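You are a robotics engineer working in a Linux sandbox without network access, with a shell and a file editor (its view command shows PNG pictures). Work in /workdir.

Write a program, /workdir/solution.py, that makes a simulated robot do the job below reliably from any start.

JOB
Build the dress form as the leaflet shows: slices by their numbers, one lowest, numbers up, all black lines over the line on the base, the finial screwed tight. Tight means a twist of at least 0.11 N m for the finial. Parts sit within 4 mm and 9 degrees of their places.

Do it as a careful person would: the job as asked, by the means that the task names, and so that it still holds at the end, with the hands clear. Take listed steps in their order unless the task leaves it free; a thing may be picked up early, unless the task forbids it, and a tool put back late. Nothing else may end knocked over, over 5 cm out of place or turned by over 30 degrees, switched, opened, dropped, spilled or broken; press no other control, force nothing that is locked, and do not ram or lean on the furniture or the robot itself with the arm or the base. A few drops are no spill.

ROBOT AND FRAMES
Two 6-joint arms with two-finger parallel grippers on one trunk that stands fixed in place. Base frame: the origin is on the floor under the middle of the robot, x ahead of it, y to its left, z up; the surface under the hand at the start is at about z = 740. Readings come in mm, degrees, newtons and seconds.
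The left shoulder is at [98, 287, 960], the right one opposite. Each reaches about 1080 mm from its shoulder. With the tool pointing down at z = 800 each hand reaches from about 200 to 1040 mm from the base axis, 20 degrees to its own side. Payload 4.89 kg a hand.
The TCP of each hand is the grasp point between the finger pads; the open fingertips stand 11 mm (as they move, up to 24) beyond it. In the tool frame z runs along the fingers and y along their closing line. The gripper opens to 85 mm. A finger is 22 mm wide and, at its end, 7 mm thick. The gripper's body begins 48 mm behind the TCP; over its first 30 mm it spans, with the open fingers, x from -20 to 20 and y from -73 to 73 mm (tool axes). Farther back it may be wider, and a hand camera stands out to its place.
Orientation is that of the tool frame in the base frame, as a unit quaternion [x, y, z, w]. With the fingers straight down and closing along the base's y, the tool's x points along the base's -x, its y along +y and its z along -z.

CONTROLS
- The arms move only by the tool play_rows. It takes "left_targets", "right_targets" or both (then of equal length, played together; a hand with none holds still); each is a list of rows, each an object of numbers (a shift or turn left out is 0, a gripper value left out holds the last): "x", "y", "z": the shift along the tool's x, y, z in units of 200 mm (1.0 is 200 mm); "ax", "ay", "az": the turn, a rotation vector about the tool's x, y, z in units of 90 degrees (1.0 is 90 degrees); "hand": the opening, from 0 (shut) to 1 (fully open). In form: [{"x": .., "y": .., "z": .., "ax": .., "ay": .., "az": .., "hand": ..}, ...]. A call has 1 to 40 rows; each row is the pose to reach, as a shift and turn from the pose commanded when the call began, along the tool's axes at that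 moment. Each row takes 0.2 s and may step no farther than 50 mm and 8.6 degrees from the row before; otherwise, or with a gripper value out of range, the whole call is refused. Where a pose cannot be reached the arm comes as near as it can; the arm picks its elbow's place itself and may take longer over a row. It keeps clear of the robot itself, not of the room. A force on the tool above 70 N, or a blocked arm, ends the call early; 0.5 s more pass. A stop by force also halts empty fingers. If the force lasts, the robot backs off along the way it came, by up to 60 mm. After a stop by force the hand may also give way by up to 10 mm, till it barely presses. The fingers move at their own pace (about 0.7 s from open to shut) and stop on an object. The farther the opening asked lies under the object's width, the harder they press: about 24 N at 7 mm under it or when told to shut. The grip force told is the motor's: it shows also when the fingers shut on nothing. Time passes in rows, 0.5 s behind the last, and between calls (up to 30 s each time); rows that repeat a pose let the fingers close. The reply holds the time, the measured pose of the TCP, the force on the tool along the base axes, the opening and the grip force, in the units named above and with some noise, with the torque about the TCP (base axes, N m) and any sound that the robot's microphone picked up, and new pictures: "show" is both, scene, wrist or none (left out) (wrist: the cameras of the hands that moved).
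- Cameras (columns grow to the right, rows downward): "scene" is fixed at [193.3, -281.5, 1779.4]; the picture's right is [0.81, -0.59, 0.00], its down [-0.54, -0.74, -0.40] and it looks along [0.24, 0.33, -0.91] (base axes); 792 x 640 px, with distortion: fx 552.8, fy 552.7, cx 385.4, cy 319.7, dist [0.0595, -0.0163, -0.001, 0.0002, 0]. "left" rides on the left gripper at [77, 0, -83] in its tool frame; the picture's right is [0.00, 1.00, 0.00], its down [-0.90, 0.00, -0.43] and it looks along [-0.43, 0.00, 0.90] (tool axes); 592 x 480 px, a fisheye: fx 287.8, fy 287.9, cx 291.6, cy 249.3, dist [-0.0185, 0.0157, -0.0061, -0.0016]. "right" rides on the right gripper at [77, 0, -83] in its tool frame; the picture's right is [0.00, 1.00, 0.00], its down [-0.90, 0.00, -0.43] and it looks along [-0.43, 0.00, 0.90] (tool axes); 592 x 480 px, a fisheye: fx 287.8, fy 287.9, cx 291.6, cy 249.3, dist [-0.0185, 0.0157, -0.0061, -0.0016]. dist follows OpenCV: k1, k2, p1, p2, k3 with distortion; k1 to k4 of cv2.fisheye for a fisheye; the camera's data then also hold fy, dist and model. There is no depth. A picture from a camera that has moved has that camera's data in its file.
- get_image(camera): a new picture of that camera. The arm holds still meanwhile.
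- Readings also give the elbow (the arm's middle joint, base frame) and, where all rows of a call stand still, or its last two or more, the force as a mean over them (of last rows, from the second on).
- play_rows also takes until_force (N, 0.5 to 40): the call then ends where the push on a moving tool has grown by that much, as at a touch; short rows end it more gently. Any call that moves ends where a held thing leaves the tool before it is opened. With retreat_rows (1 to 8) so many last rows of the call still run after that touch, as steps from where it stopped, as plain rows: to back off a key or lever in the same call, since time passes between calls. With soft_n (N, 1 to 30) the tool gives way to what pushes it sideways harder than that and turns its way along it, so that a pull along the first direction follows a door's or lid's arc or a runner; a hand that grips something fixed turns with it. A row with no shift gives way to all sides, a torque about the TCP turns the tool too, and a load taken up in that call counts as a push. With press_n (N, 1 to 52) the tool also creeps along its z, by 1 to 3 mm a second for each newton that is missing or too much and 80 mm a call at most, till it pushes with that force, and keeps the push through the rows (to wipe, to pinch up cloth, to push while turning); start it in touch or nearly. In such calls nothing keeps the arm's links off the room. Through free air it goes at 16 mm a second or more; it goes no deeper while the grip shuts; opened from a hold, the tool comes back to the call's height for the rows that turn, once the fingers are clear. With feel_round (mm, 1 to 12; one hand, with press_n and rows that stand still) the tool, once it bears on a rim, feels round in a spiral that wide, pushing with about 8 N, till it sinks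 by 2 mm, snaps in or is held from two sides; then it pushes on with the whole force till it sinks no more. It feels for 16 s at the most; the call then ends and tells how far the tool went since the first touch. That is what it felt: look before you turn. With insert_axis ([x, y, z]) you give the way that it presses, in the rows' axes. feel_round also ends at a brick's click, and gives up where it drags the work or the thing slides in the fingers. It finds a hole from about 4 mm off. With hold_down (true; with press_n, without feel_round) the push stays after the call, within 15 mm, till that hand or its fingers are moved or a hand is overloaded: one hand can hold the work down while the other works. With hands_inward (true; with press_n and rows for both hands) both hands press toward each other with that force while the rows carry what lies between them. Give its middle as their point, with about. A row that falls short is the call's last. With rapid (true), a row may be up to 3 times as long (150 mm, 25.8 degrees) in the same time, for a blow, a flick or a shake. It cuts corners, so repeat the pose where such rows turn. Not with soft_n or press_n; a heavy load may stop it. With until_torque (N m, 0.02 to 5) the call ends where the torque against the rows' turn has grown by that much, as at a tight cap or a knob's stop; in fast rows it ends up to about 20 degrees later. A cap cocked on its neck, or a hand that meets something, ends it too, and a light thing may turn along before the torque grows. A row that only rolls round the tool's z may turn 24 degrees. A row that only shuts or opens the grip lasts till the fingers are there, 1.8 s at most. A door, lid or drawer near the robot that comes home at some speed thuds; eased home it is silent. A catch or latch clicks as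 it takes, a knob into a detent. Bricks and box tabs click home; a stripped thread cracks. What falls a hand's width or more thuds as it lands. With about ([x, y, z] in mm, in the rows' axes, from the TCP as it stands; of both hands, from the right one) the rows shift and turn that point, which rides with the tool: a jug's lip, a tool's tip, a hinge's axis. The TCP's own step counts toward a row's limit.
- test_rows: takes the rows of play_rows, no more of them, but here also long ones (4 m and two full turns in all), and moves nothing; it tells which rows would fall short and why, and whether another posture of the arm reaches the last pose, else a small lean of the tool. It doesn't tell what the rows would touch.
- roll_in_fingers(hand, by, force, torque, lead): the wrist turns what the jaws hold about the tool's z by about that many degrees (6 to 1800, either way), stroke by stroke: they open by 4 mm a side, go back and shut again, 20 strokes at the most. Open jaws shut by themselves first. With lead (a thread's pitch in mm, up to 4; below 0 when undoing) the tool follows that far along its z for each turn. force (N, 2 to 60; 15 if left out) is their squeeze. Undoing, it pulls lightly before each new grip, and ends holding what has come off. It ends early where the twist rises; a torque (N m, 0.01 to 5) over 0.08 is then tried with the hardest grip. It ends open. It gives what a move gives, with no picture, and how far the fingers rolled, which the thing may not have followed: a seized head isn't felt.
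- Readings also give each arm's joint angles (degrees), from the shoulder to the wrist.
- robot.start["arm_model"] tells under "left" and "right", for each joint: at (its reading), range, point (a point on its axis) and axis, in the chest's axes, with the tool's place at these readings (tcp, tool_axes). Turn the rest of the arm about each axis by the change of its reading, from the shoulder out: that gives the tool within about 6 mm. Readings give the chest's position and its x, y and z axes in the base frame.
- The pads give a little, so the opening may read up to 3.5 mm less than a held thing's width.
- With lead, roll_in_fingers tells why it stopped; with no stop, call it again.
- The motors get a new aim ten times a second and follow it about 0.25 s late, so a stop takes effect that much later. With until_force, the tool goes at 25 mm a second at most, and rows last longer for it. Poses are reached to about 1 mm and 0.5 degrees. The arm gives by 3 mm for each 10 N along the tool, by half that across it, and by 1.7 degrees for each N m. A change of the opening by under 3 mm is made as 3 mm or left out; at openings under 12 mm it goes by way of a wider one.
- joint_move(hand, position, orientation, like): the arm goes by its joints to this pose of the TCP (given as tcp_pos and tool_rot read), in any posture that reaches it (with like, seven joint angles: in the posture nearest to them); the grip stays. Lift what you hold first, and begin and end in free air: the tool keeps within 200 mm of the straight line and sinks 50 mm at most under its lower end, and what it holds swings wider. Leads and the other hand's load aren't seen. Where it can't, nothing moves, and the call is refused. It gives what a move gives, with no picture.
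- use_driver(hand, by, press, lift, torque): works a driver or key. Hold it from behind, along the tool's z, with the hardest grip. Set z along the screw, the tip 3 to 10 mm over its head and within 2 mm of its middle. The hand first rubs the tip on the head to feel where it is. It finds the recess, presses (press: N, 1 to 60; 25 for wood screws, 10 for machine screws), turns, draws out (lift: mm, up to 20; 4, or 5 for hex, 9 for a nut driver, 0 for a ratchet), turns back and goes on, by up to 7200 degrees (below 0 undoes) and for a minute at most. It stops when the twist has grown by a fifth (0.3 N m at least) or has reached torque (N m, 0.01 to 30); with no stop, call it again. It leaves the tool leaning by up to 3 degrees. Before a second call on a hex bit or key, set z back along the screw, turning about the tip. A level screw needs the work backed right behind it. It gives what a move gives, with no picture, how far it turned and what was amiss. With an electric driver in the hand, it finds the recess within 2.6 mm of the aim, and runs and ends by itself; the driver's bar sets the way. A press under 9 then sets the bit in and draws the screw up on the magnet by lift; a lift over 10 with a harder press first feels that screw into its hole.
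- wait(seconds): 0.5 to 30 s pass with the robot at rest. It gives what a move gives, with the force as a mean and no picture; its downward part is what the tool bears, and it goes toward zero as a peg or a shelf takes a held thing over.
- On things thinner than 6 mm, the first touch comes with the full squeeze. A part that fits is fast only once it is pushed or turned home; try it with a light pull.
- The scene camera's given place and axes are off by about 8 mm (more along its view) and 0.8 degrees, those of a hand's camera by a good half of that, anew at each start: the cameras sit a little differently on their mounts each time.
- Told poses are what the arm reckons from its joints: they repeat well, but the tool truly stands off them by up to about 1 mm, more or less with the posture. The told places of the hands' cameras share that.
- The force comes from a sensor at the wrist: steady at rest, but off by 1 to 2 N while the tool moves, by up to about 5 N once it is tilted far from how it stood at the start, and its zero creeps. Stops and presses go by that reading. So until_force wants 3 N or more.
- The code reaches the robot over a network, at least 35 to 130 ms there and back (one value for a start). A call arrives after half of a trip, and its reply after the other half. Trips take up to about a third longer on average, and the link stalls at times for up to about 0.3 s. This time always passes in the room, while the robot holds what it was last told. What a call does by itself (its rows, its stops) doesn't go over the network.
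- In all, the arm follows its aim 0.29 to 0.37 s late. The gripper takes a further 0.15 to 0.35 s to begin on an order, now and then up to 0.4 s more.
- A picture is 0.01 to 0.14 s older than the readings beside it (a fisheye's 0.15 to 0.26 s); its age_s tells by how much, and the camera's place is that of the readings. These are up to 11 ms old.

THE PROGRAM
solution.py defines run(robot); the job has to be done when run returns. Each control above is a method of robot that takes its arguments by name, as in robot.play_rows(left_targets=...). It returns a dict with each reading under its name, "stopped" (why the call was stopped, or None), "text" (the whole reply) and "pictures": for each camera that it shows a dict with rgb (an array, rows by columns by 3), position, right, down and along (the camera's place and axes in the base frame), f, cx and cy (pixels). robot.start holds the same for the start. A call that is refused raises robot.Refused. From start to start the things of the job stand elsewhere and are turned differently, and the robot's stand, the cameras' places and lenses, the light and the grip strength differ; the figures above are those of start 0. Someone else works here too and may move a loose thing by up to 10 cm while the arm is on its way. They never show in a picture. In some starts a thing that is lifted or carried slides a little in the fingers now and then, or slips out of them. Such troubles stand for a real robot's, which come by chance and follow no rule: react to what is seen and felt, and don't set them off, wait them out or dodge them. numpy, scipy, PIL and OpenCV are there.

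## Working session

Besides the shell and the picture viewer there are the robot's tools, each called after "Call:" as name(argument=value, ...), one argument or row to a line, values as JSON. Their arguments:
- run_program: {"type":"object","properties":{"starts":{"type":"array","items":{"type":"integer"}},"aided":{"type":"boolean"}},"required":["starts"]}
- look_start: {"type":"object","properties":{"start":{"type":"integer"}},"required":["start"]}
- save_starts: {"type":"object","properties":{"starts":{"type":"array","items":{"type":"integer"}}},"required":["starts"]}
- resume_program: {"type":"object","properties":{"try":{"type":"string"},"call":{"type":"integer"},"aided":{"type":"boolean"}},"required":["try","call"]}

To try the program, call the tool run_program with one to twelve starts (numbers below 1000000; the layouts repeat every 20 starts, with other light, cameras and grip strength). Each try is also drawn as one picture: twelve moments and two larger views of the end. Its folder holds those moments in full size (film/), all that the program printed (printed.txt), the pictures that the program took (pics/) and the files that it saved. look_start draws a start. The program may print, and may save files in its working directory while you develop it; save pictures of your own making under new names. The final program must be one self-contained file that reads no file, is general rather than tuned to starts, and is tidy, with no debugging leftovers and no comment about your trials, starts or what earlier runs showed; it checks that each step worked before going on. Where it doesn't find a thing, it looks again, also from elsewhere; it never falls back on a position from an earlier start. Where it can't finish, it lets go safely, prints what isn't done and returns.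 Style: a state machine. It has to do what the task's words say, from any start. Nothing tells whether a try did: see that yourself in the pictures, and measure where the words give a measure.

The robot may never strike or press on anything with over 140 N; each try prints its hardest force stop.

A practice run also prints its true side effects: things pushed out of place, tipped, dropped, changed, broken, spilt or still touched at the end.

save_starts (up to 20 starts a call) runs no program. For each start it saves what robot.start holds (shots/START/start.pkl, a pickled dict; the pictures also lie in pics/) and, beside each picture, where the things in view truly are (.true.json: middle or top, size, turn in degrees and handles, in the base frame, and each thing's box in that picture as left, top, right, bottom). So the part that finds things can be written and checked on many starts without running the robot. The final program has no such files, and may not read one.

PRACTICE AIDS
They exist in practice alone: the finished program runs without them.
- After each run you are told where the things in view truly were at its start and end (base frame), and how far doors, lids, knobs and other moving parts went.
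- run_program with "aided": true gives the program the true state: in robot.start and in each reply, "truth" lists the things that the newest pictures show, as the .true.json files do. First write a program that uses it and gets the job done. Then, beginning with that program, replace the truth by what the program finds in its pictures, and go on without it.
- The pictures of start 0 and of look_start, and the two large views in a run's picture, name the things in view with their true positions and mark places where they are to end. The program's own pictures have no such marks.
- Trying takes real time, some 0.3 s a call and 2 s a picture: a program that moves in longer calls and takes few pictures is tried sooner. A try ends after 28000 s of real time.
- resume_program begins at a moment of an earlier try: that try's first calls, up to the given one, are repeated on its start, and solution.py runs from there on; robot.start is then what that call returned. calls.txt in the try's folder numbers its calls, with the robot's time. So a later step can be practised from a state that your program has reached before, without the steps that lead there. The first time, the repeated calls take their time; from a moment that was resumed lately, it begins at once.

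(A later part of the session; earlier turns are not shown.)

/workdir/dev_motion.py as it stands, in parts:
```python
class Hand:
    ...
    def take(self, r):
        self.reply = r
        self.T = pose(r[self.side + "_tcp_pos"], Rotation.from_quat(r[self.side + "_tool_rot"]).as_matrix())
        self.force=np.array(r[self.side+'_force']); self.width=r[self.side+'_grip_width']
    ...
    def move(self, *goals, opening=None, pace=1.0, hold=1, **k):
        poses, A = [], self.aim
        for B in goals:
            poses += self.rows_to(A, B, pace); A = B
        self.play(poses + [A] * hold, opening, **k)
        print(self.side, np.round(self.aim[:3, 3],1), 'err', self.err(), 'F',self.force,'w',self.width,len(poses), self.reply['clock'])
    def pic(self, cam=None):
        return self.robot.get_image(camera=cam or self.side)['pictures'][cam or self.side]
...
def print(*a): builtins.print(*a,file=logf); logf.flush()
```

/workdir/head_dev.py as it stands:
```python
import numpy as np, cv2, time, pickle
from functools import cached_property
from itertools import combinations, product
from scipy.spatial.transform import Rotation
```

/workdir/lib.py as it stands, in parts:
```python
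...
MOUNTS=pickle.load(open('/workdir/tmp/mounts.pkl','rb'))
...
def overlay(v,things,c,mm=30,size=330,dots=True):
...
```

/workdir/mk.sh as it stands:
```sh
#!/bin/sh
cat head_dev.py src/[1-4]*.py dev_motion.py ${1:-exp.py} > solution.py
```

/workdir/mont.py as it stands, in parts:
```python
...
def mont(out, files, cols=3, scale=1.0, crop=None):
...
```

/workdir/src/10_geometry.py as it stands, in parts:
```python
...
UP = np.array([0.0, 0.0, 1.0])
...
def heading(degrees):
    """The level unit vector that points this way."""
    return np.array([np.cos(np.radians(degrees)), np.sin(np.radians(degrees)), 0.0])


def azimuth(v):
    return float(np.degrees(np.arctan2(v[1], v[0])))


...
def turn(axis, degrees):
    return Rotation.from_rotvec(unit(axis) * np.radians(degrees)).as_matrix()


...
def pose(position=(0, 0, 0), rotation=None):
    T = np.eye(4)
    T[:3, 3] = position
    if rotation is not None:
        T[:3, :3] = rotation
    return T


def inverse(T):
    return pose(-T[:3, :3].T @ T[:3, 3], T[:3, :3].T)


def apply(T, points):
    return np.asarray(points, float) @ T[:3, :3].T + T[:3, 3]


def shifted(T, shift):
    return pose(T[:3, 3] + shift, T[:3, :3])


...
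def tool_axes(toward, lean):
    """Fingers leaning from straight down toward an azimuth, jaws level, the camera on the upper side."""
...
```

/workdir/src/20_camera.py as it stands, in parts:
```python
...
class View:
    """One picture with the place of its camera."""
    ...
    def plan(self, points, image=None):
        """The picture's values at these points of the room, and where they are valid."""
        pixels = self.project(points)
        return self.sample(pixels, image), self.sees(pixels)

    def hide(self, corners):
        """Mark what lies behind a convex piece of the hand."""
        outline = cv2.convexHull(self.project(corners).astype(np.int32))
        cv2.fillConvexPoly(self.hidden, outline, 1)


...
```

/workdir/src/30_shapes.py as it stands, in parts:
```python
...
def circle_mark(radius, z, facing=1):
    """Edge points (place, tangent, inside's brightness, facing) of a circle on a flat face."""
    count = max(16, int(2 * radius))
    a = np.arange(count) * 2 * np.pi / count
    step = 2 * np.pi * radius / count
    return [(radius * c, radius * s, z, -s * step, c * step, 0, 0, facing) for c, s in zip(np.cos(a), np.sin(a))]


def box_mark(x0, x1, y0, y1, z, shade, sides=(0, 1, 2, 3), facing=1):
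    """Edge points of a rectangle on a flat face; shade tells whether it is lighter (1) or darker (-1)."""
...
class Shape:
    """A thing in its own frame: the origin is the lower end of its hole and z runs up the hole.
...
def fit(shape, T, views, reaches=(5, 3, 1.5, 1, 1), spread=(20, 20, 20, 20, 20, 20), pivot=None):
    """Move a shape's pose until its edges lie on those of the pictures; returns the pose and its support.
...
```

View /workdir/tmp/a.png

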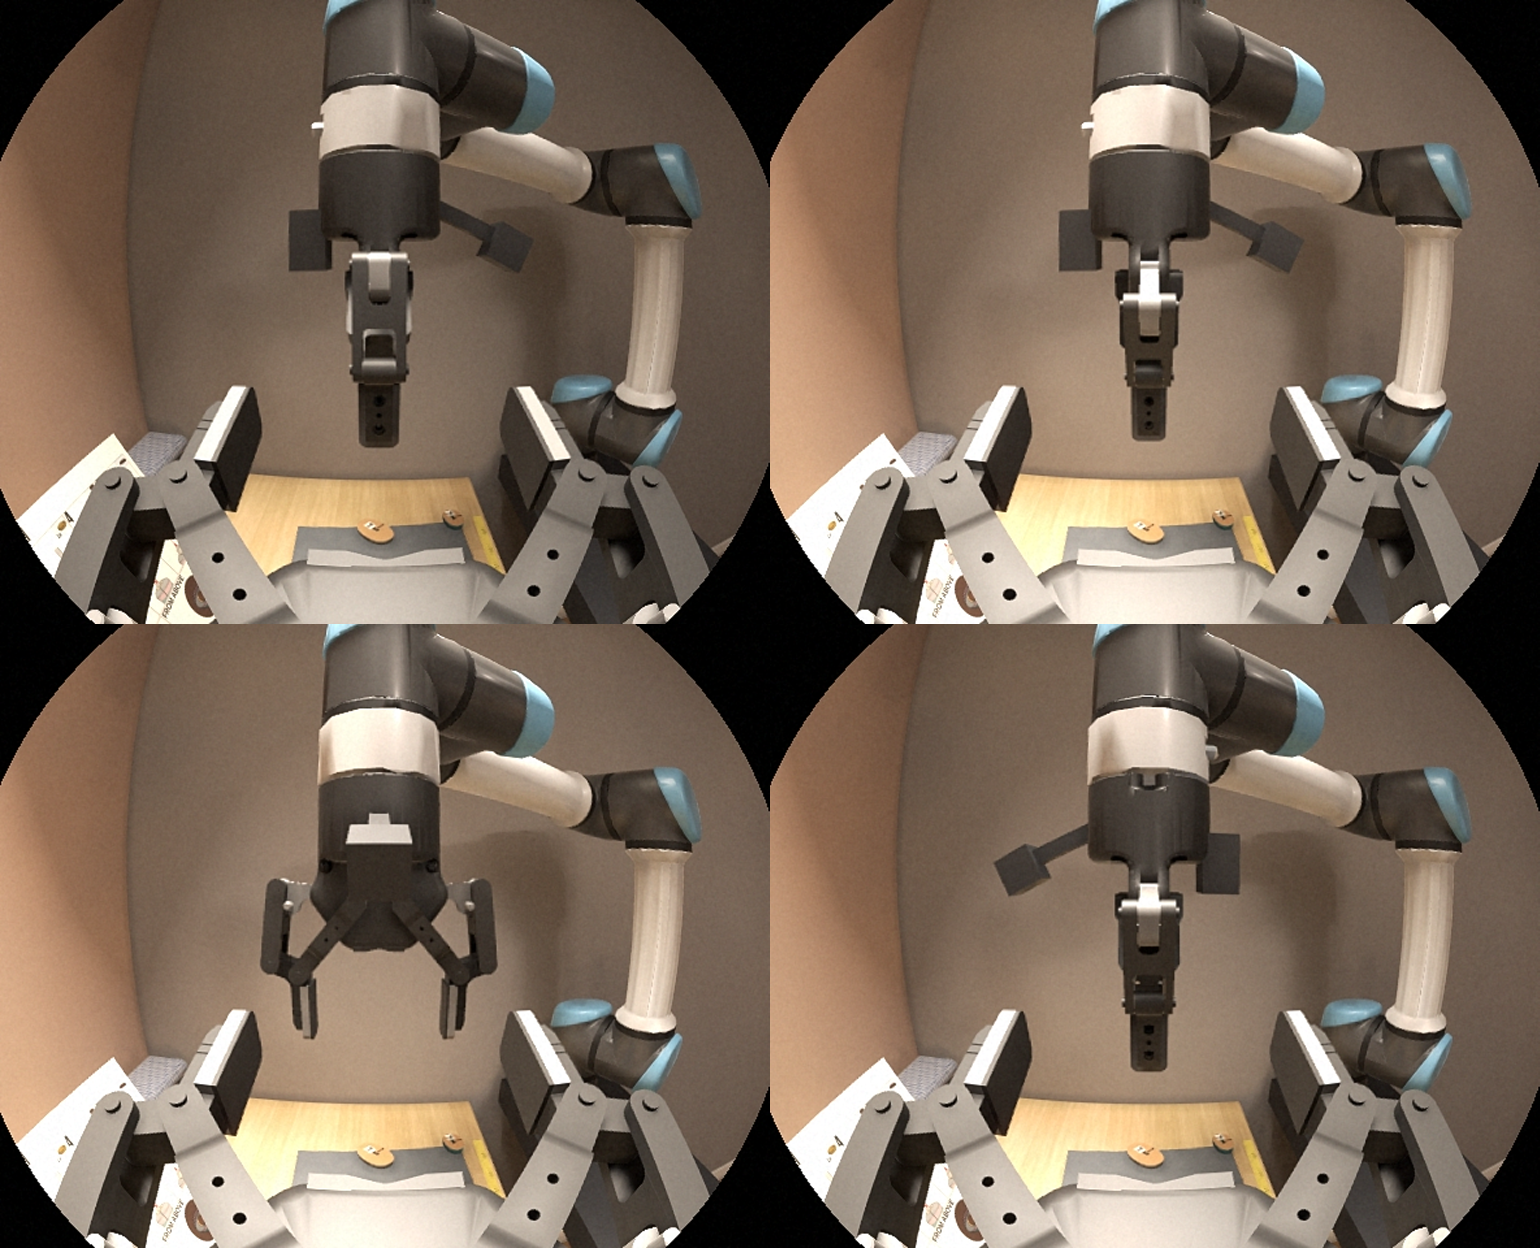

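```bash
cd /workdir && cat > t4.py <<'E'
from lib import *
L=pickle.load(open('runs/006_start0/log.pkl','rb'))
ims=[]
def plane(az,w,axis,off):
    for a,ww,T,wd,p,q in L:
        if (a,ww)==(az,w): break
    v=View(p); v.T=v.told@MOUNTS['005',0,'left']
    k=3; us=np.arange(-110,110,1/k); zs=np.arange(-230,35,1/k)
    P=np.zeros((len(zs),len(us),3)); P[...,2]=zs[:,None]; P[...,axis]=us[None]; P[...,1-axis]=off
    im=v.plan(apply(T,P),v.rgb)[0][:,:,::-1].copy(); im=(255*(im/255.)**0.6).astype(np.uint8)
    for u in range(-100,101,20): cv2.line(im,((u+110)*k,0),((u+110)*k,2000),(0,255,0),1); cv2.putText(im,str(u),((u+110)*k+2,12),0,.4,(0,0,255))
    for z in range(-220,31,20): cv2.line(im,(0,(z+230)*k),(2000,(z+230)*k),(0,255,0),1); cv2.putText(im,str(z),(2,(z+230)*k-2),0,.4,(0,0,255))
    return im
mont('tmp/a.png',[plane(180,20,0,12),plane(90,85,1,14),plane(90,50,1,14),plane(90,20,1,14)],2)
E
python3 t4.py
```

```text
(no output)
```

View /workdir/tmp/a.png

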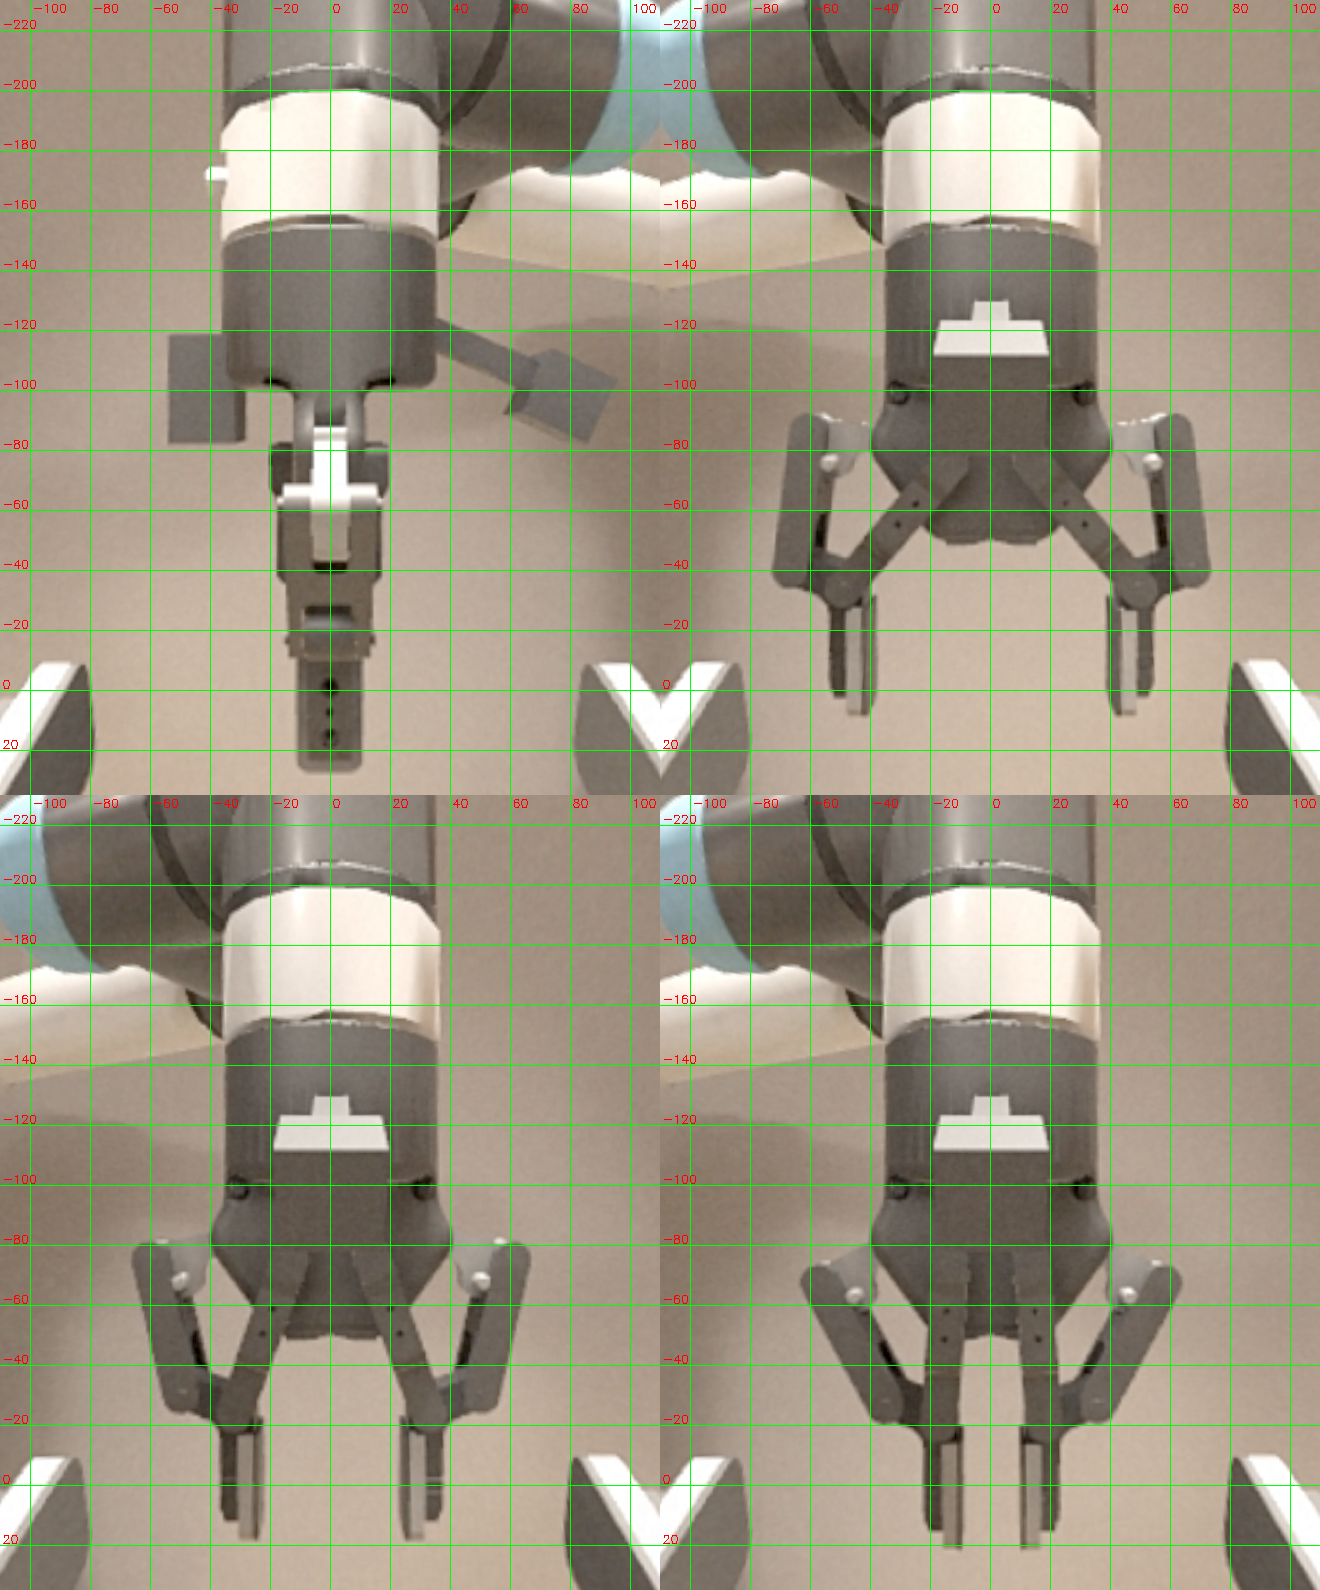

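```bash
cd /workdir && cat > src/32_parts.py <<'E'
# ----------------------------------------------------------------------------- the kit (mm)

SLOT_LENGTH, SLOT_WIDTH, BORE = 12.6, 6.6, 14.0
SLICE_HEIGHT, SQUARENESS = 12.0, 2.29
BODY_SECTIONS = [  # half length, half width and shift of the body between one slice and the next
    (35.3, 22.6, 1.2), (37.5, 24.9, 2.1), (36.5, 24.3, 2.0), (34.0, 22.35, 1.05), (29.5, 19.55, 0.0),
    (25.8, 17.5, -0.7), (26.7, 17.8, -0.6), (29.3, 19.9, -0.85), (31.75, 23.9, -3.4), (33.5, 24.9, -3.6),
    (35.0, 21.8, -1.0), (38.7, 17.75, 0.5), (18.7, 14.0, 0.5)]
ROD_SHOULDER, ROD_TOP = 257.0, 269.8


def label_box(number):
    return (6.7, 17.0, -5.0, 5.0) if number == 12 else (6.75, 24.0, -7.55, 7.55)


def slot_marks(height, shade, sides=(0, 1, 2, 3)):
    box = (-SLOT_LENGTH / 2, SLOT_LENGTH / 2, -SLOT_WIDTH / 2, SLOT_WIDTH / 2)
    return box_mark(*box, height, shade, sides) + box_mark(*box, 0, 0, facing=-1)


def bore_marks(height):
    return circle_mark(BORE / 2, height) + circle_mark(BORE / 2, 0, -1)


def slice_shape(number):
    lower, upper = BODY_SECTIONS[number - 1:number + 1]
    marks = (slot_marks(SLICE_HEIGHT, -1, (0, 2, 3)) + box_mark(*label_box(number), SLICE_HEIGHT, 1)
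             + box_mark(-1.33, 1.33, upper[2] - upper[1], -5.1, SLICE_HEIGHT, -1, (1, 2, 3)))
    return Shape([(0, *lower, SQUARENESS), (SLICE_HEIGHT, *upper, SQUARENESS)], marks)


SHAPES = {
    "ball": Shape([(0, 12.9), (3, 12.5), (7, 15.1), (10.5, 16.4), (14, 17.2), (17.5, 16.7), (21, 15.5), (25.2, 13.1),
                   (28, 12.5)], bore_marks(28)),
    "dish": Shape([(0, 14), (3.9, 27.9), (12, 28.4)],
                  circle_mark(26.4, 12) + circle_mark(BORE / 2, 3) + circle_mark(BORE / 2, 0, -1)),
    "column": Shape([(0, 13.9), (2.7, 13.9), (4.7, 12.8), (17.5, 11.6), (29.2, 10.7), (31.2, 12.5), (35, 12.5)],
                    bore_marks(35)),
    "plate": Shape([(0, 33.2, 20.3, 0, 2.33), (1.6, 34.5, 21.5, 0, 2.33), (9, 34.6, 21.6, 0, 2.33)], slot_marks(9, 0)),
    **{f"slice {number}": slice_shape(number) for number in range(1, 13)},
    "neck": Shape([(0, 12.3), (14, 12.3)], bore_marks(14)),
    "cap": Shape([(0, 13.7), (6.9, 13.9), (8.9, 7.2)], bore_marks(8.9)),
    "finial": Shape([(0, 8.7), (8.5, 8.4)] + [(18.5 + 13 * np.sin(a), 13 * np.cos(a))
                                              for a in np.radians(np.arange(-37.5, 85, 15))]),
}
BASE = Shape([(0, 57.6), (8.7, 57.6), (12.1, 53.4), (16, 30), (18, 8)])
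ROD_END = Shape([(225, 6, 2.9, 0, 30), (ROD_SHOULDER, 6, 2.9, 0, 30), (261.8, 3, 2.8, 0, 30), (261.9, 2.95),
                 (ROD_TOP - 0.7, 2.95), (ROD_TOP, 2.5)])


E
cat > src/42_gripper.py <<'E'
# ----------------------------------------------------------------------------- the gripper (tool frame, mm)

FULL_OPENING = 85.0
PAD_HALF_WIDTH = 11.0


def fingertip(width):
    """How far the fingertips stand beyond the TCP at this opening."""
    return np.sqrt(57.0 ** 2 - ((width - 11.8) / 2) ** 2) - 32.7


def prism(x0, x1, corners, spacing=11.0):
    """Points on the edges of a polygon in y and z that is drawn out along x."""
    corners = np.array(corners, float)
    rim = np.concatenate([np.linspace(a, b, int(np.linalg.norm(b - a) / spacing) + 1, endpoint=False)
                          for a, b in zip(corners, np.roll(corners, -1, 0))])
    return np.array([(x, y, z) for x in np.linspace(x0, x1, int((x1 - x0) / 18) + 2) for y, z in rim])


@lru_cache(maxsize=None)
def gripper_pieces(width):
    """Convex pieces of the gripper at an opening: two fingers, two linkages, palm, rear box and camera."""
    tip, y = fingertip(width), width / 2
    finger = prism(-PAD_HALF_WIDTH, PAD_HALF_WIDTH, [(y, tip), (y + 7, tip), (y + 13, tip - 6), (y + 13, tip - 38),
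                                                     (y, tip - 38)])
    linkage = prism(-18, 18, [(y, tip - 38), (y + 31, tip - 44), (68, -78), (64, -92), (8, -80)], 16)
    other = np.array([1, -1, 1])
    return (finger, finger * other, linkage, linkage * other,
            prism(-15, 15, [(-22, -48), (22, -48), (40, -80), (-40, -80)], 16),
            prism(-55, -29, [(-22, -82), (22, -82), (22, -118), (-22, -118)], 16),
            prism(58, 94, [(-17, -84), (17, -84), (17, -113), (-17, -113)], 18))


E
sed -i 's/from functools import cached_property/from functools import cached_property, lru_cache/' head_dev.py
cat >> dev_motion.py <<'E'
def look(h,M):
    v=View(h.pic()); v.T=v.told@M; v.tool=h.T
    for piece in gripper_pieces(round(h.width))[:5]: v.hide(apply(h.T,piece))
    v.hidden=cv2.dilate(v.hidden,np.ones((7,7)))
    return v
def grasp(az,lean,width,low=1.5,y=0,x=0):
    R=tool_axes(az,lean); corner=R@np.array([-11,0,fingertip(width)])
    return pose(np.array([0,y,low])-corner-heading(az)*x,R)
def vec(T): return np.concatenate([T[:3,3],Rotation.from_matrix(T[:3,:3]).as_rotvec(degrees=True)])
E
cat > exp.py <<'E'
def run(robot):
    L,R=Hand(robot,'left'),Hand(robot,'right'); log=[]
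    M=pickle.load(open('/workdir/tmp/mounts.pkl','rb'))['005',0,'left']
    R.move(pose([400,-330,1150],tool_axes(180,0)))
    sh=SHAPES['slice 9']; P=pose([405.94,315.23,748],turn(UP,-91))
    G=grasp(0,55,49,1.5,-3.3,-2)
    A=P@G
    L.move(pose([450,400,1000],tool_axes(-91,55)),shifted(A,[0,0,40]),opening=68,hold=2)
    v=look(L,M); P,s=fit(sh,P,[v],spread=(5,5,.3,.3,.3,5)); print('part',vec(P),s); log.append(('pre',v,P))
    A=P@G
    L.move(shifted(A,[0,0,6])); L.move(A,until_force=4)
    L.move(L.aim,opening=35,hold=0)
    v=look(L,M); P,s=fit(sh,P,[v]); print('gripped',vec(P),s,L.reply['left_finger_force']); log.append(('grip',v,P))
    H=inverse(L.T)@P
    L.move(shifted(L.aim,[0,0,60]))
    v=look(L,M); P,s=fit(sh,L.T@H,[v]); print('lifted',vec(inverse(L.T@H)@P),s); log.append(('lift',v,P)); H=inverse(L.T)@P
    B=pose([507.3,42.9,740],turn(UP,11))
    def at(x,y,z): return B@pose([x,y,z])@inverse(H)
    def survey():
        nonlocal B,H
        L.move(at(0,0,ROD_TOP+6),at(0,45,ROD_TOP+3),hold=2)
        v=look(L,M); P,s=fit(sh,L.T@H,[v]); print('hover',vec(inverse(L.T@H)@P),s); log.append(('hover',v,P)); H=inverse(L.T)@P
        v.hide(apply(P,sh.wall.reshape(-1,3)))
        B2,s=fit(ROD_END,B,[v],(3,2,1,1),spread=(5,5,.05,.01,.01,.3),pivot=np.array([0,0,265])); print('rod',vec(B2),s); log.append(('rod',v,B2))
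        B=pose([*B2[:2,3],740],turn(UP,azimuth(B2[:3,0])))
    L.move(shifted(L.aim,[0,0,260]),at(0,45,ROD_TOP+30))
    for dx,dy in ((0,0),(0,0),(0,.6),(0,-.6),(0,1.2),(0,-1.2),(0,2),(0,-2),(2,0),(-2,0)):
        survey()
        print('TRY',dx,dy)
        L.move(at(dx,dy,ROD_TOP+4)); L.move(at(dx,dy,ROD_TOP+1.5),hold=0)
        print(' rel',vec(inverse(B)@L.T@H))
        L.move(at(dx,dy,ROD_TOP-30),until_force=3,hold=0)
        print(' rel',vec(inverse(B)@L.T@H))
        v=look(L,M); P,s=fit(sh,L.T@H,[v]); print(' after',vec(inverse(L.T@H)@P),s); log.append(('after',v,P))
        L.move(at(dx,dy,ROD_TOP+6),pace=0.2)
    survey()
    L.move(at(0,0,ROD_TOP+3)); L.move(at(0,0,ROD_TOP-30),until_force=3,hold=0)
    if not L.reply['stopped']:
        L.move(at(0,0,120),pace=0.4); L.move(at(0,0,30),pace=0.4); L.move(at(0,0,10),until_force=3)
        v=look(L,M); log.append(('seat',v,L.T@H)); print(' rel',vec(inverse(B)@L.T@H))
        L.move(L.aim,opening=65,hold=0); L.move(L.aim@pose([0,0,-80]))
    for t,v,P in log: v.__dict__.pop('tones',None)
    pickle.dump([(t,v.__dict__,P) for t,v,P in log],open('log.pkl','wb'))
E
./mk.sh
```

```text
(no output)
```

Call:
run_program(
  starts=[0],
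)

```text
start 0: the program ran to its end; ended at 107 s after 85 calls; force stops 0; side effects: form slice9 is still touched; picture: runs/007_start0/film.png
truly, at the start (base frame, mm): dress form base middle [508.0, 43.0, 875.0], turned 11.0 degrees; stem ball middle [383.0, -166.0, 762.0], turned 92.0 degrees; pin dish middle [617.0, 302.0, 751.0], turned -160.0 degrees; stem column middle [425.0, 190.0, 765.0], turned 7.0 degrees; hip plate middle [492.0, -144.0, 752.0], turned 82.0 degrees; body slice middle [456.0, -354.0, 754.0], turned -44.0 degrees; body slice middle [315.0, 314.0, 754.0], turned -165.0 degrees; body slice middle [337.0, -82.0, 752.0], turned 90.0 degrees; body slice middle [407.0, 415.0, 754.0], turned -98.0 degrees; body slice middle [511.0, 264.0, 754.0], turned 31.0 degrees; body slice middle [305.0, -384.0, 754.0], turned -74.0 degrees; body slice middle [309.0, 405.0, 754.0], turned 127.0 degrees; body slice middle [397.0, -234.0, 754.0], turned -93.0 degrees; body slice middle [402.0, 315.0, 754.0], turned -91.0 degrees; body slice middle [318.0, -239.0, 754.0], turned -84.0 degrees; body slice middle [501.0, 429.0, 754.0], turned -180.0 degrees
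truly, at the end (base frame, mm): dress form base middle [508.0, 43.0, 875.0], turned 11.0 degrees; stem ball middle [383.0, -166.0, 762.0], turned 92.0 degrees; pin dish middle [617.0, 302.0, 751.0], turned -160.0 degrees; stem column middle [425.0, 190.0, 765.0], turned 7.0 degrees; hip plate middle [492.0, -144.0, 752.0], turned 82.0 degrees; body slice middle [456.0, -354.0, 754.0], turned -44.0 degrees; body slice middle [315.0, 314.0, 754.0], turned -165.0 degrees; body slice middle [337.0, -82.0, 752.0], turned 90.0 degrees; body slice middle [407.0, 415.0, 754.0], turned -98.0 degrees; body slice middle [511.0, 264.0, 754.0], turned 31.0 degrees; body slice middle [305.0, -384.0, 754.0], turned -74.0 degrees; body slice middle [309.0, 405.0, 754.0], turned 127.0 degrees; body slice middle [397.0, -234.0, 754.0], turned -93.0 degrees; body slice middle [508.0, 39.0, 1014.0], turned 12.0 degrees; body slice middle [318.0, -239.0, 754.0], turned -84.0 degrees; body slice middle [501.0, 429.0, 754.0], turned -180.0 degrees
```

```bash
cd /workdir && sed -e 's/^left //' -e 's/err \[[^]]*\]//' -e 's/^stopped.*/STOP/' runs/007_start0/log.txt | grep -v '^\[.*\(1010\|101[5-9]\|102\|103\|104\)' | cut -c1-130 | head -100; cat > t5.py <<'E'
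from lib import *
import sys
def load(run):
    out=[]
    for t,d,P in pickle.load(open(run+'/log.pkl','rb')):
        v=View.__new__(View); v.__dict__.update(d); out.append((t,v,P))
    return out
if __name__=='__main__':
  L=load('runs/007_start0'); sh=SHAPES['slice 9']
  ims=[overlay(v,[(ROD_END if t=='rod' else sh,P)],apply(P,[0,0,255] if t=='rod' else sh.middle),25 if t=='rod' else 48) for t,v,P in L[:8]]
  mont('tmp/a.png',ims,4)
E
python3 t5.py
```

```text
right [ 400. -330. 1150.]  F [ 0.2  0.8 -1.2] w 85.2 8 2.5
[402.8 324.3 810.7]  F [-4.4  4.1 -3.6] w 68.4 23 8.3
part [405.53 315.02 748.     0.     0.   -91.43] 0.6393732378133747
[402.5 324.1 776.7]  F [-4.4  3.  -3.6] w 68.4 3 10.0
[402.5 324.1 770.7]  F [-4.7  4.  -3. ] w 68.4 1 11.2
[402.5 324.1 770.7]  F [-3.4  5.1  0.4] w 43.5 1 13.3
gripped [407.84 313.67 746.46   7.99 -10.94 -86.67] 0.48397802759343855 22.3
[402.5 324.1 830.7]  F [-4.3  3.7 -4.1] w 43.5 4 15.1
lifted [ 2.94 -1.14 -6.13  0.39 -5.53 -0.22] 0.5064767485244152
[ 488.4   87.5 1073.1]  F [-1.2  0.1 -0.7] w 43.5 47 26.3
hover [-0.15  0.75  0.96  1.81 -0.37  0.41] 0.45196821392549746
rod [507.3  42.9 740.    0.    0.   11. ] 0.0
TRY 0 0
 rel [  0.02   0.21 271.33   0.11  -0.11  -0.06]
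STOP
 rel [ -0.13  -0.57 258.97  -0.27  -0.22  -0.07]
 after [ -3.06   0.12   8.42 -11.92   8.32  -3.4 ] 0.5237674914619078
hover [ -2.86   0.25   8.03 -11.65   7.54  -2.92] 0.5200580326815211
rod [507.3  42.9 740.    0.    0.   11. ] 0.0
TRY 0 0
 rel [  0.46   0.25 272.21  -0.03  -0.13   0.  ]
STOP
 rel [  0.46  -0.1  267.33  -0.15  -0.27  -0.04]
 after [-1.1  -0.17  1.59 -2.32  1.64 -0.82] 0.5292562647664292
hover [-0.63 -0.37  0.09 -2.43  1.41 -1.16] 0.4683077390166796
rod [507.3  42.9 740.    0.    0.   11. ] 0.0
TRY 0 0.6
 rel [  0.24   1.24 271.5   -0.03   0.22  -0.05]
STOP
 rel [ -0.17   0.66 268.99  -0.13   0.23  -0.11]
 after [-0.62  0.    1.26 -1.62  0.57 -0.33] 0.5100292440280204
hover [-0.28  0.11  0.25 -0.72  0.61 -0.36] 0.5029125967990747
rod [507.3  42.9 740.    0.    0.   11. ] 0.0
TRY 0 -0.6
 rel [  0.2   -0.73 272.05  -0.08  -0.06   0.13]
STOP
 rel [ -0.45  -0.91 256.95  -0.08  -0.06   0.13]
 after [-0.39  0.19  1.43  0.11  0.14  0.45] 0.572235825961526
hover [ 0.02  0.12 -0.02  0.91 -0.43  0.15] 0.4859389609209009
rod [507.3  42.9 740.    0.    0.   11. ] 0.0
TRY 0 1.2
 rel [ -0.07   1.57 270.69  -0.04   0.01   0.04]
STOP
 rel [ -0.28   1.   269.49  -0.04   0.01   0.04]
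 after [-0.32 -0.29  1.02 -0.71  0.91 -0.06] 0.5017145192439829
hover [ 0.25 -0.05 -0.03 -0.39 -0.26 -0.12] 0.4910281887794342
rod [507.3  42.9 740.    0.    0.   11. ] 0.0
TRY 0 -1.2
 rel [ -0.22  -1.05 271.24  -0.1   -0.02  -0.17]
[ 498.7   36.  1002.4]  F [-0.9 -1.9  0. ] w 50.4 2 71.3
 rel [ -0.24  -0.64 240.14  -0.1   -0.02  -0.17]
 after [-0.44 -0.19  0.73  0.07  0.84  0.23] 0.5338416292950589
hover [ 0.05 -0.33  0.02 -0.45  0.1   0.06] 0.4833353938103725
rod [507.3  42.9 740.    0.    0.   11. ] 0.0
TRY 0 2
 rel [ -0.41   1.98 271.59   0.14   0.17  -0.14]
STOP
 rel [ -0.39   2.08 270.19   0.14   0.17  -0.14]
 after [-1.17  0.46  1.6   0.29  1.35  0.25] 0.5035044841320876
hover [-0.06  0.46  0.03  0.2  -0.21  0.08] 0.48531907008048125
rod [507.3  42.9 740.    0.    0.   11. ] 0.0
TRY 0 -2
 rel [ -0.17  -1.86 270.89  -0.19  -0.05   0.19]
STOP
 rel [ -0.15  -1.67 268.98  -0.18   0.01   0.18]
 after [-0.45 -0.62  0.91 -1.62  0.67 -0.27] 0.5242436341326369
hover [-0.06 -0.27 -0.11  0.11  0.22 -0.03] 0.47999325279201327
rod [507.3  42.9 740.    0.    0.   11. ] 0.0
TRY 2 0
 rel [  2.02  -0.02 271.08  -0.07   0.17   0.16]
STOP
 rel [  1.72   0.03 268.38  -0.07   0.17   0.16]
 after [-0.48  0.17  1.42 -0.27  0.84 -0.04] 0.4856754050491776
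hover [-0.01 -0.03 -0.07  0.    0.18 -0.09] 0.503229701360585
rod [507.3  42.9 740.    0.    0.   11. ] 0.0
TRY -2 0
 rel [ -2.29   0.14 271.24   0.13   0.23  -0.08]
STOP
 rel [ -2.21  -0.23 267.87   0.21   0.07  -0.02]
 after [-0.58 -0.29  1.67 -0.43 -0.06  0.3 ] 0.5254963326616223
hover [ 0.18  0.02  0.21 -0.34  0.    0.02] 0.49504898660135366
rod [507.3  42.9 740.    0.    0.   11. ] 0.0
STOP
```

View /workdir/tmp/a.png

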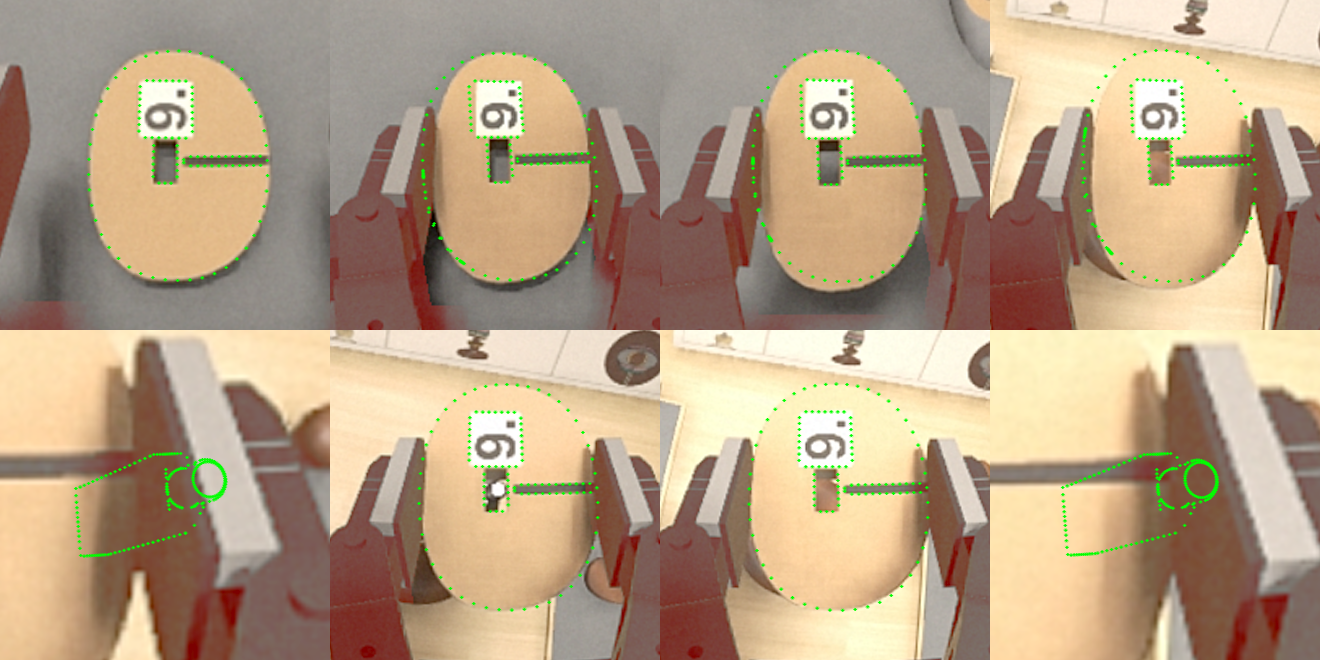

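```bash
cd /workdir && cat > t6.py <<'E'
from t5 import *
L=load('runs/007_start0'); sh=SHAPES['slice 9']
ims=[]
for k in (1,2,3,6):
    t,v,P=L[k]; v.hidden[:]=0
    ims.append(overlay(v,[],apply(v.tool,[-3,0,12]),50,660))
    best=[]
    for piece in gripper_pieces(44 if k<6 else 50)[:5]: v.hide(apply(v.tool,piece))
    for r in (-20,-10,0,10,20):
        for p in (-15,0,15):
            for z in (-6,0,6):
                T,s=fit(sh,P@pose([0,0,z],turn([1,0,0],r)@turn([0,1,0],p)),[v],(6,4,2,1,1,1)); best.append((s,T))
    s,T=max(best,key=lambda a:a[0]); print(t,s,vec(inverse(v.tool@inverse(pose([0,0,0],tool_axes(0,55))))@T))
    for p in gripper_pieces(44 if k<6 else 50)[0:2]:
        pass
mont('tmp/a.png',ims,2)
E
python3 t6.py
```

```text
grip 0.5330732855487186 [ 14.1    5.39 -31.99  12.1   -7.03   3.26]
lift 0.5107029893584348 [ 14.19   5.78 -31.91  13.1   -7.62   3.75]
hover 0.4586182180009843 [ 13.9    6.08 -30.99  13.46  -7.81   3.87]
hover 0.5297970745775873 [  9.55   3.89 -22.68   0.89   1.06   0.9 ]
```

View /workdir/tmp/a.png

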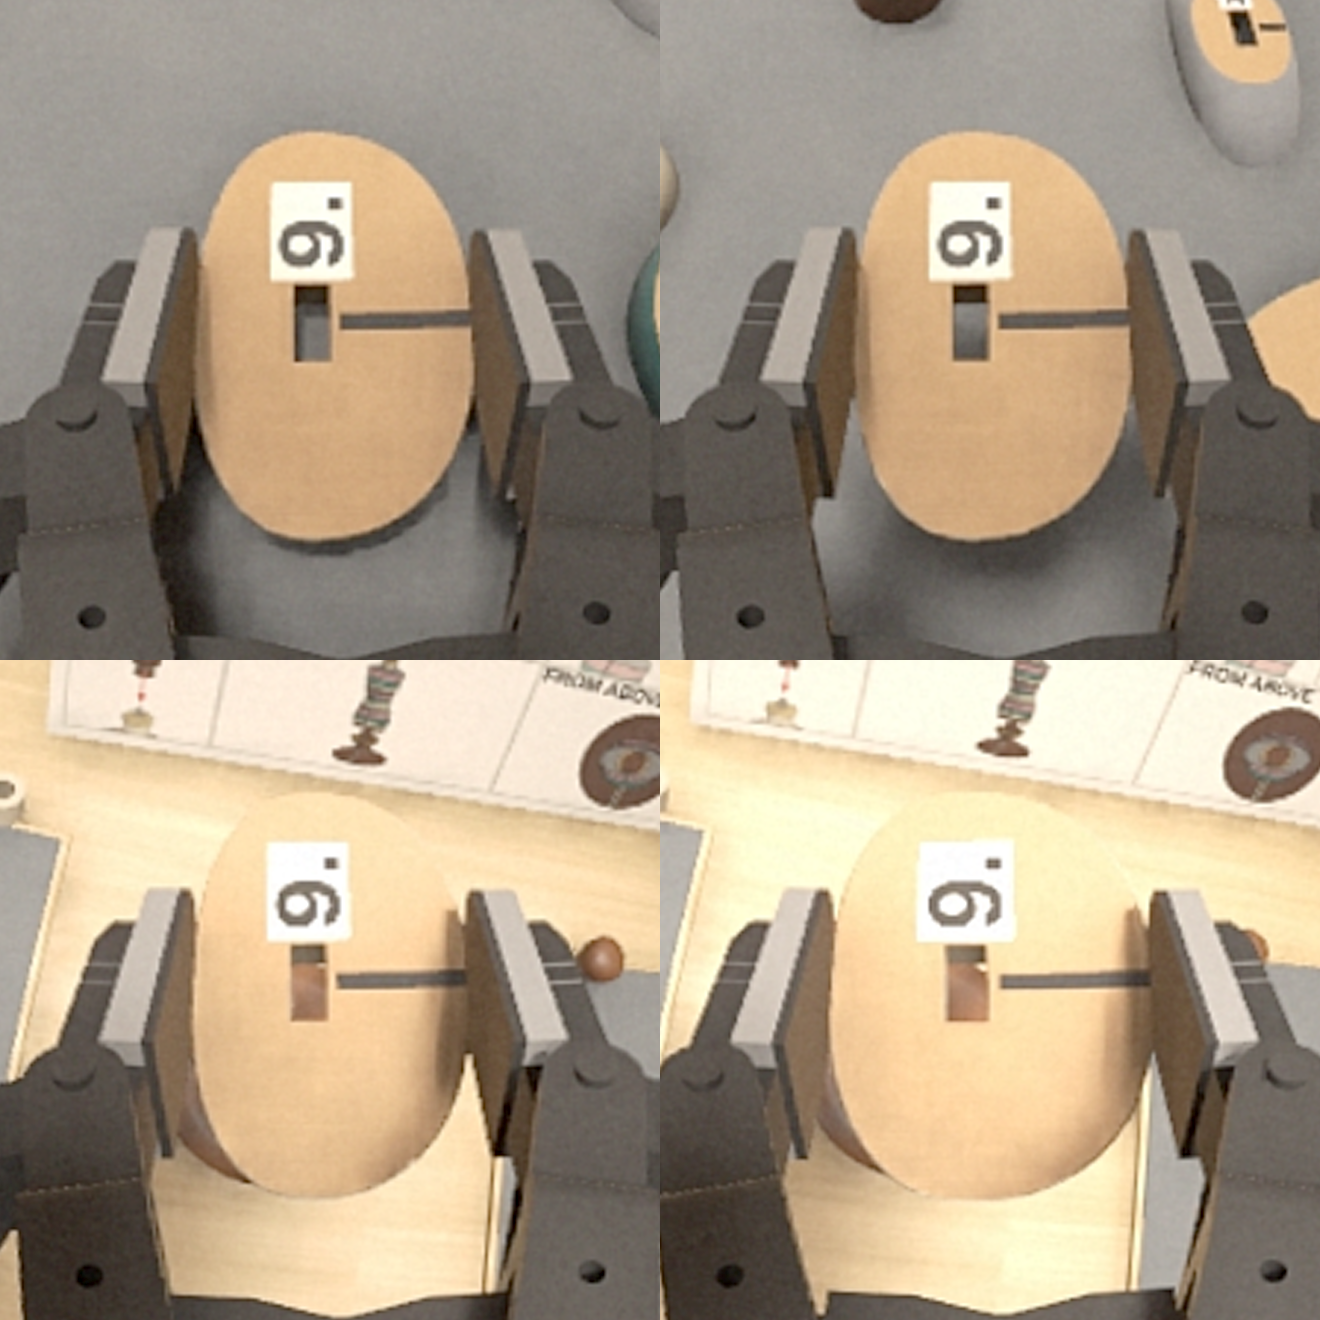

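```bash
cd /workdir && sed -e 's/^left //' -e 's/err \[[^]]*\]//' runs/007_start0/log.txt | sed -n 6,26p | cut -c1-250; sed -n 1,24p runs/007_start0/calls.txt | cut -c1-200
```

```text
[402.5 324.1 770.7]  F [-3.4  5.1  0.4] w 43.5 1 13.3
gripped [407.84 313.67 746.46   7.99 -10.94 -86.67] 0.48397802759343855 22.3
[402.5 324.1 830.7]  F [-4.3  3.7 -4.1] w 43.5 4 15.1
lifted [ 2.94 -1.14 -6.13  0.39 -5.53 -0.22] 0.5064767485244152
[ 488.4   87.5 1073.1]  F [-1.2  0.1 -0.7] w 43.5 47 26.3
[ 488.4   87.5 1046.1]  F [-1.7 -1.3  0.1] w 43.5 6 28.7
hover [-0.15  0.75  0.96  1.81 -0.37  0.41] 0.45196821392549746
rod [507.3  42.9 740.    0.    0.   11. ] 0.0
TRY 0 0
[ 497.3   43.7 1046.2]  F [-1.8 -0.2 -0.8] w 43.5 3 30.3
[ 497.3   43.7 1043.7]  F [-1.5 -0.2 -0.7] w 43.5 1 31.3
 rel [  0.02   0.21 271.33   0.11  -0.11  -0.06]
stopped stopped in row 1 (left hand): the force on the tool changed by as much as was asked; the commanded pose now lies on the row's line, as far along as the tool got
[ 497.3   43.7 1031.3]  F [-1.5 -0.3 -1. ] w 49.5 2 32.8
 rel [ -0.13  -0.57 258.97  -0.27  -0.22  -0.07]
 after [ -3.06   0.12   8.42 -11.92   8.32  -3.4 ] 0.5237674914619078
[ 497.3   43.7 1048.2]  F [-1.6 -0.4 -1. ] w 50.4 4 34.7
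[ 488.7   87.9 1045.2]  F [-1.7 -0.8 -0.6] w 50.4 4 36.6
hover [ -2.86   0.25   8.03 -11.65   7.54  -2.92] 0.5200580326815211
rod [507.3  42.9 740.    0.    0.   11. ] 0.0
TRY 0 0
1 2.5 s play_rows
2 8.3 s play_rows
3 8.4 s get_image
4 10.0 s play_rows
5 11.2 s play_rows
6 13.3 s play_rows
7 13.3 s get_image
8 15.1 s play_rows
9 15.2 s get_image
10 22.0 s play_rows
11 26.3 s play_rows
12 28.7 s play_rows
13 28.7 s get_image
14 30.3 s play_rows
15 31.3 s play_rows
16 32.8 s play_rows
17 32.9 s get_image
18 34.7 s play_rows
19 36.6 s play_rows
20 36.7 s get_image
21 38.5 s play_rows
22 39.4 s play_rows
23 40.7 s play_rows
24 40.7 s get_image
```

```bash
cd /workdir
sed -i "s/'w',self.width,/'w',self.width,self.reply[self.side+'_finger_force'],/" dev_motion.py
cat > exp.py <<'E'
def squashed(sh,k,yc):
    r=sh.rings.copy(); r[:,2]*=k; r[:,3]*=k; m=sh.marks.copy(); m[:,[1,4]]*=k
    return Shape([tuple(x) for x in r],m)
def run(robot):
    L,R=Hand(robot,'left'),Hand(robot,'right'); log=[]
    M=pickle.load(open('/workdir/tmp/mounts.pkl','rb'))['005',0,'left']
    R.move(pose([400,-330,1150],tool_axes(180,0)))
    sh=SHAPES['slice 9']; P=pose([405.94,315.23,748],turn(UP,-91))
    G=grasp(0,55,49,1.5,-3.3,-2)
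    A=P@G
    L.move(pose([450,400,1000],tool_axes(-91,55)),shifted(A,[0,0,40]),opening=68,hold=2)
    v=look(L,M); P,s=fit(sh,P,[v],spread=(5,5,.3,.3,.3,5)); print('part',vec(P),s); log.append(('pre',v,P))
    A=P@G
    L.move(shifted(A,[0,0,6])); L.move(A,until_force=4)
    def seen(T,tag):
        v=look(L,M); r=[(*fit(squashed(sh,k,0),T,[v]),k) for k in np.arange(0.84,1.01,0.02)]
        P,s,k=max(r,key=lambda a:a[1]); print(tag,'k',round(k,2),vec(inverse(T)@P),round(s,2)); log.append((tag,v,P)); return P,v
    for w in (54,51,48,45,42,35,45,48,60,47):
        print('ASK',w); L.move(L.aim,opening=w,hold=0); L.move(L.aim,hold=2); P2,v=seen(P,'grip')
    H=inverse(L.T)@P2
    L.move(shifted(L.aim,[0,0,60]))
    P,v=seen(L.T@H,'lift'); H=inverse(L.T)@P
    B=pose([507.3,42.9,740],turn(UP,11))
    def at(x,y,z): return B@pose([x,y,z])@inverse(H)
    def survey():
        nonlocal B,H
        L.move(at(0,0,ROD_TOP+6),at(-55,0,ROD_TOP+3),hold=2)
        P,v=seen(L.T@H,'hover'); H=inverse(L.T)@P
        v.hide(apply(P,sh.wall.reshape(-1,3)))
        B2,s=fit(ROD_END,B,[v],(3,2,1,1),spread=(5,5,.05,.01,.01,.3),pivot=np.array([0,0,265])); print('rod',vec(B2),s); log.append(('rod',v,B2))
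        B=pose([*B2[:2,3],740],turn(UP,azimuth(B2[:3,0])))
    L.move(shifted(L.aim,[0,0,260]),at(0,0,ROD_TOP+30))
    for dx,dy in ((0,1.5),(0,0),(0,0),(0,0),(1.5,0),(-1.5,0)):
        survey()
        print('TRY',dx,dy)
        L.move(at(dx,dy,ROD_TOP+4)); L.move(at(dx,dy,ROD_TOP+1.5),hold=0)
        print(' rel',vec(inverse(B)@L.T@H))
        L.move(at(dx,dy,ROD_TOP-30),until_force=3,hold=0)
        print(' rel',vec(inverse(B)@L.T@H))
        seen(L.T@H,' after')
        L.move(at(dx,dy,ROD_TOP+6),pace=0.2)
    survey()
    print('FEEL')
    L.move(at(0,1.5,ROD_TOP+4));L.move(at(0,1.5,ROD_TOP+.5),hold=0)
    L.take(robot.play_rows(left_targets=[{}],press_n=5,feel_round=3,insert_axis=list(map(float,-L.aim[2,:3])))); print(L.reply['text']); L.aim=L.T
    print(' rel',vec(inverse(B)@L.T@H)); seen(L.T@H,' after')
    if (inverse(B)@L.T@H)[2,3]<ROD_TOP-3:
        L.move(at(0,0,120),pace=0.4); L.move(at(0,0,30),pace=0.4); L.move(at(0,0,10),until_force=3)
        seen(L.T@H,' seat'); print(' rel',vec(inverse(B)@L.T@H))
        L.move(L.aim,opening=65,hold=0); L.move(L.aim@pose([0,0,-80]))
    for t,v,P in log: v.__dict__.pop('tones',None)
    pickle.dump([(t,v.__dict__,P) for t,v,P in log],open('log.pkl','wb'))
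E
./mk.sh
```

```text
(no output)
```

Call:
run_program(
  starts=[0],
  aided=true,
)

```text
start 0: the program ran to its end; ended at 127 s after 93 calls; force stops 0; side effects: none; picture: runs/008_start0/film.png
truly, at the start (base frame, mm): dress form base middle [508.0, 43.0, 875.0], turned 11.0 degrees; stem ball middle [383.0, -166.0, 762.0], turned 92.0 degrees; pin dish middle [617.0, 302.0, 751.0], turned -160.0 degrees; stem column middle [425.0, 190.0, 765.0], turned 7.0 degrees; hip plate middle [492.0, -144.0, 752.0], turned 82.0 degrees; body slice middle [456.0, -354.0, 754.0], turned -44.0 degrees; body slice middle [315.0, 314.0, 754.0], turned -165.0 degrees; body slice middle [337.0, -82.0, 752.0], turned 90.0 degrees; body slice middle [407.0, 415.0, 754.0], turned -98.0 degrees; body slice middle [511.0, 264.0, 754.0], turned 31.0 degrees; body slice middle [305.0, -384.0, 754.0], turned -74.0 degrees; body slice middle [309.0, 405.0, 754.0], turned 127.0 degrees; body slice middle [397.0, -234.0, 754.0], turned -93.0 degrees; body slice middle [402.0, 315.0, 754.0], turned -91.0 degrees; body slice middle [318.0, -239.0, 754.0], turned -84.0 degrees; body slice middle [501.0, 429.0, 754.0], turned -180.0 degrees
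truly, at the end (base frame, mm): dress form base middle [508.0, 42.0, 875.0], turned 11.0 degrees; stem ball middle [383.0, -166.0, 762.0], turned 92.0 degrees; pin dish middle [617.0, 302.0, 751.0], turned -160.0 degrees; stem column middle [425.0, 190.0, 765.0], turned 7.0 degrees; hip plate middle [492.0, -144.0, 752.0], turned 82.0 degrees; body slice middle [456.0, -354.0, 754.0], turned -44.0 degrees; body slice middle [315.0, 314.0, 754.0], turned -165.0 degrees; body slice middle [337.0, -82.0, 752.0], turned 90.0 degrees; body slice middle [407.0, 415.0, 754.0], turned -98.0 degrees; body slice middle [511.0, 264.0, 754.0], turned 31.0 degrees; body slice middle [305.0, -384.0, 754.0], turned -74.0 degrees; body slice middle [397.0, -234.0, 754.0], turned -93.0 degrees; body slice middle [508.0, 38.0, 766.0], turned 11.0 degrees; body slice middle [318.0, -239.0, 754.0], turned -84.0 degrees; body slice middle [501.0, 429.0, 754.0], turned -180.0 degrees; body slice middle [327.0, 215.0, 754.0], turned -88.0 degrees
```

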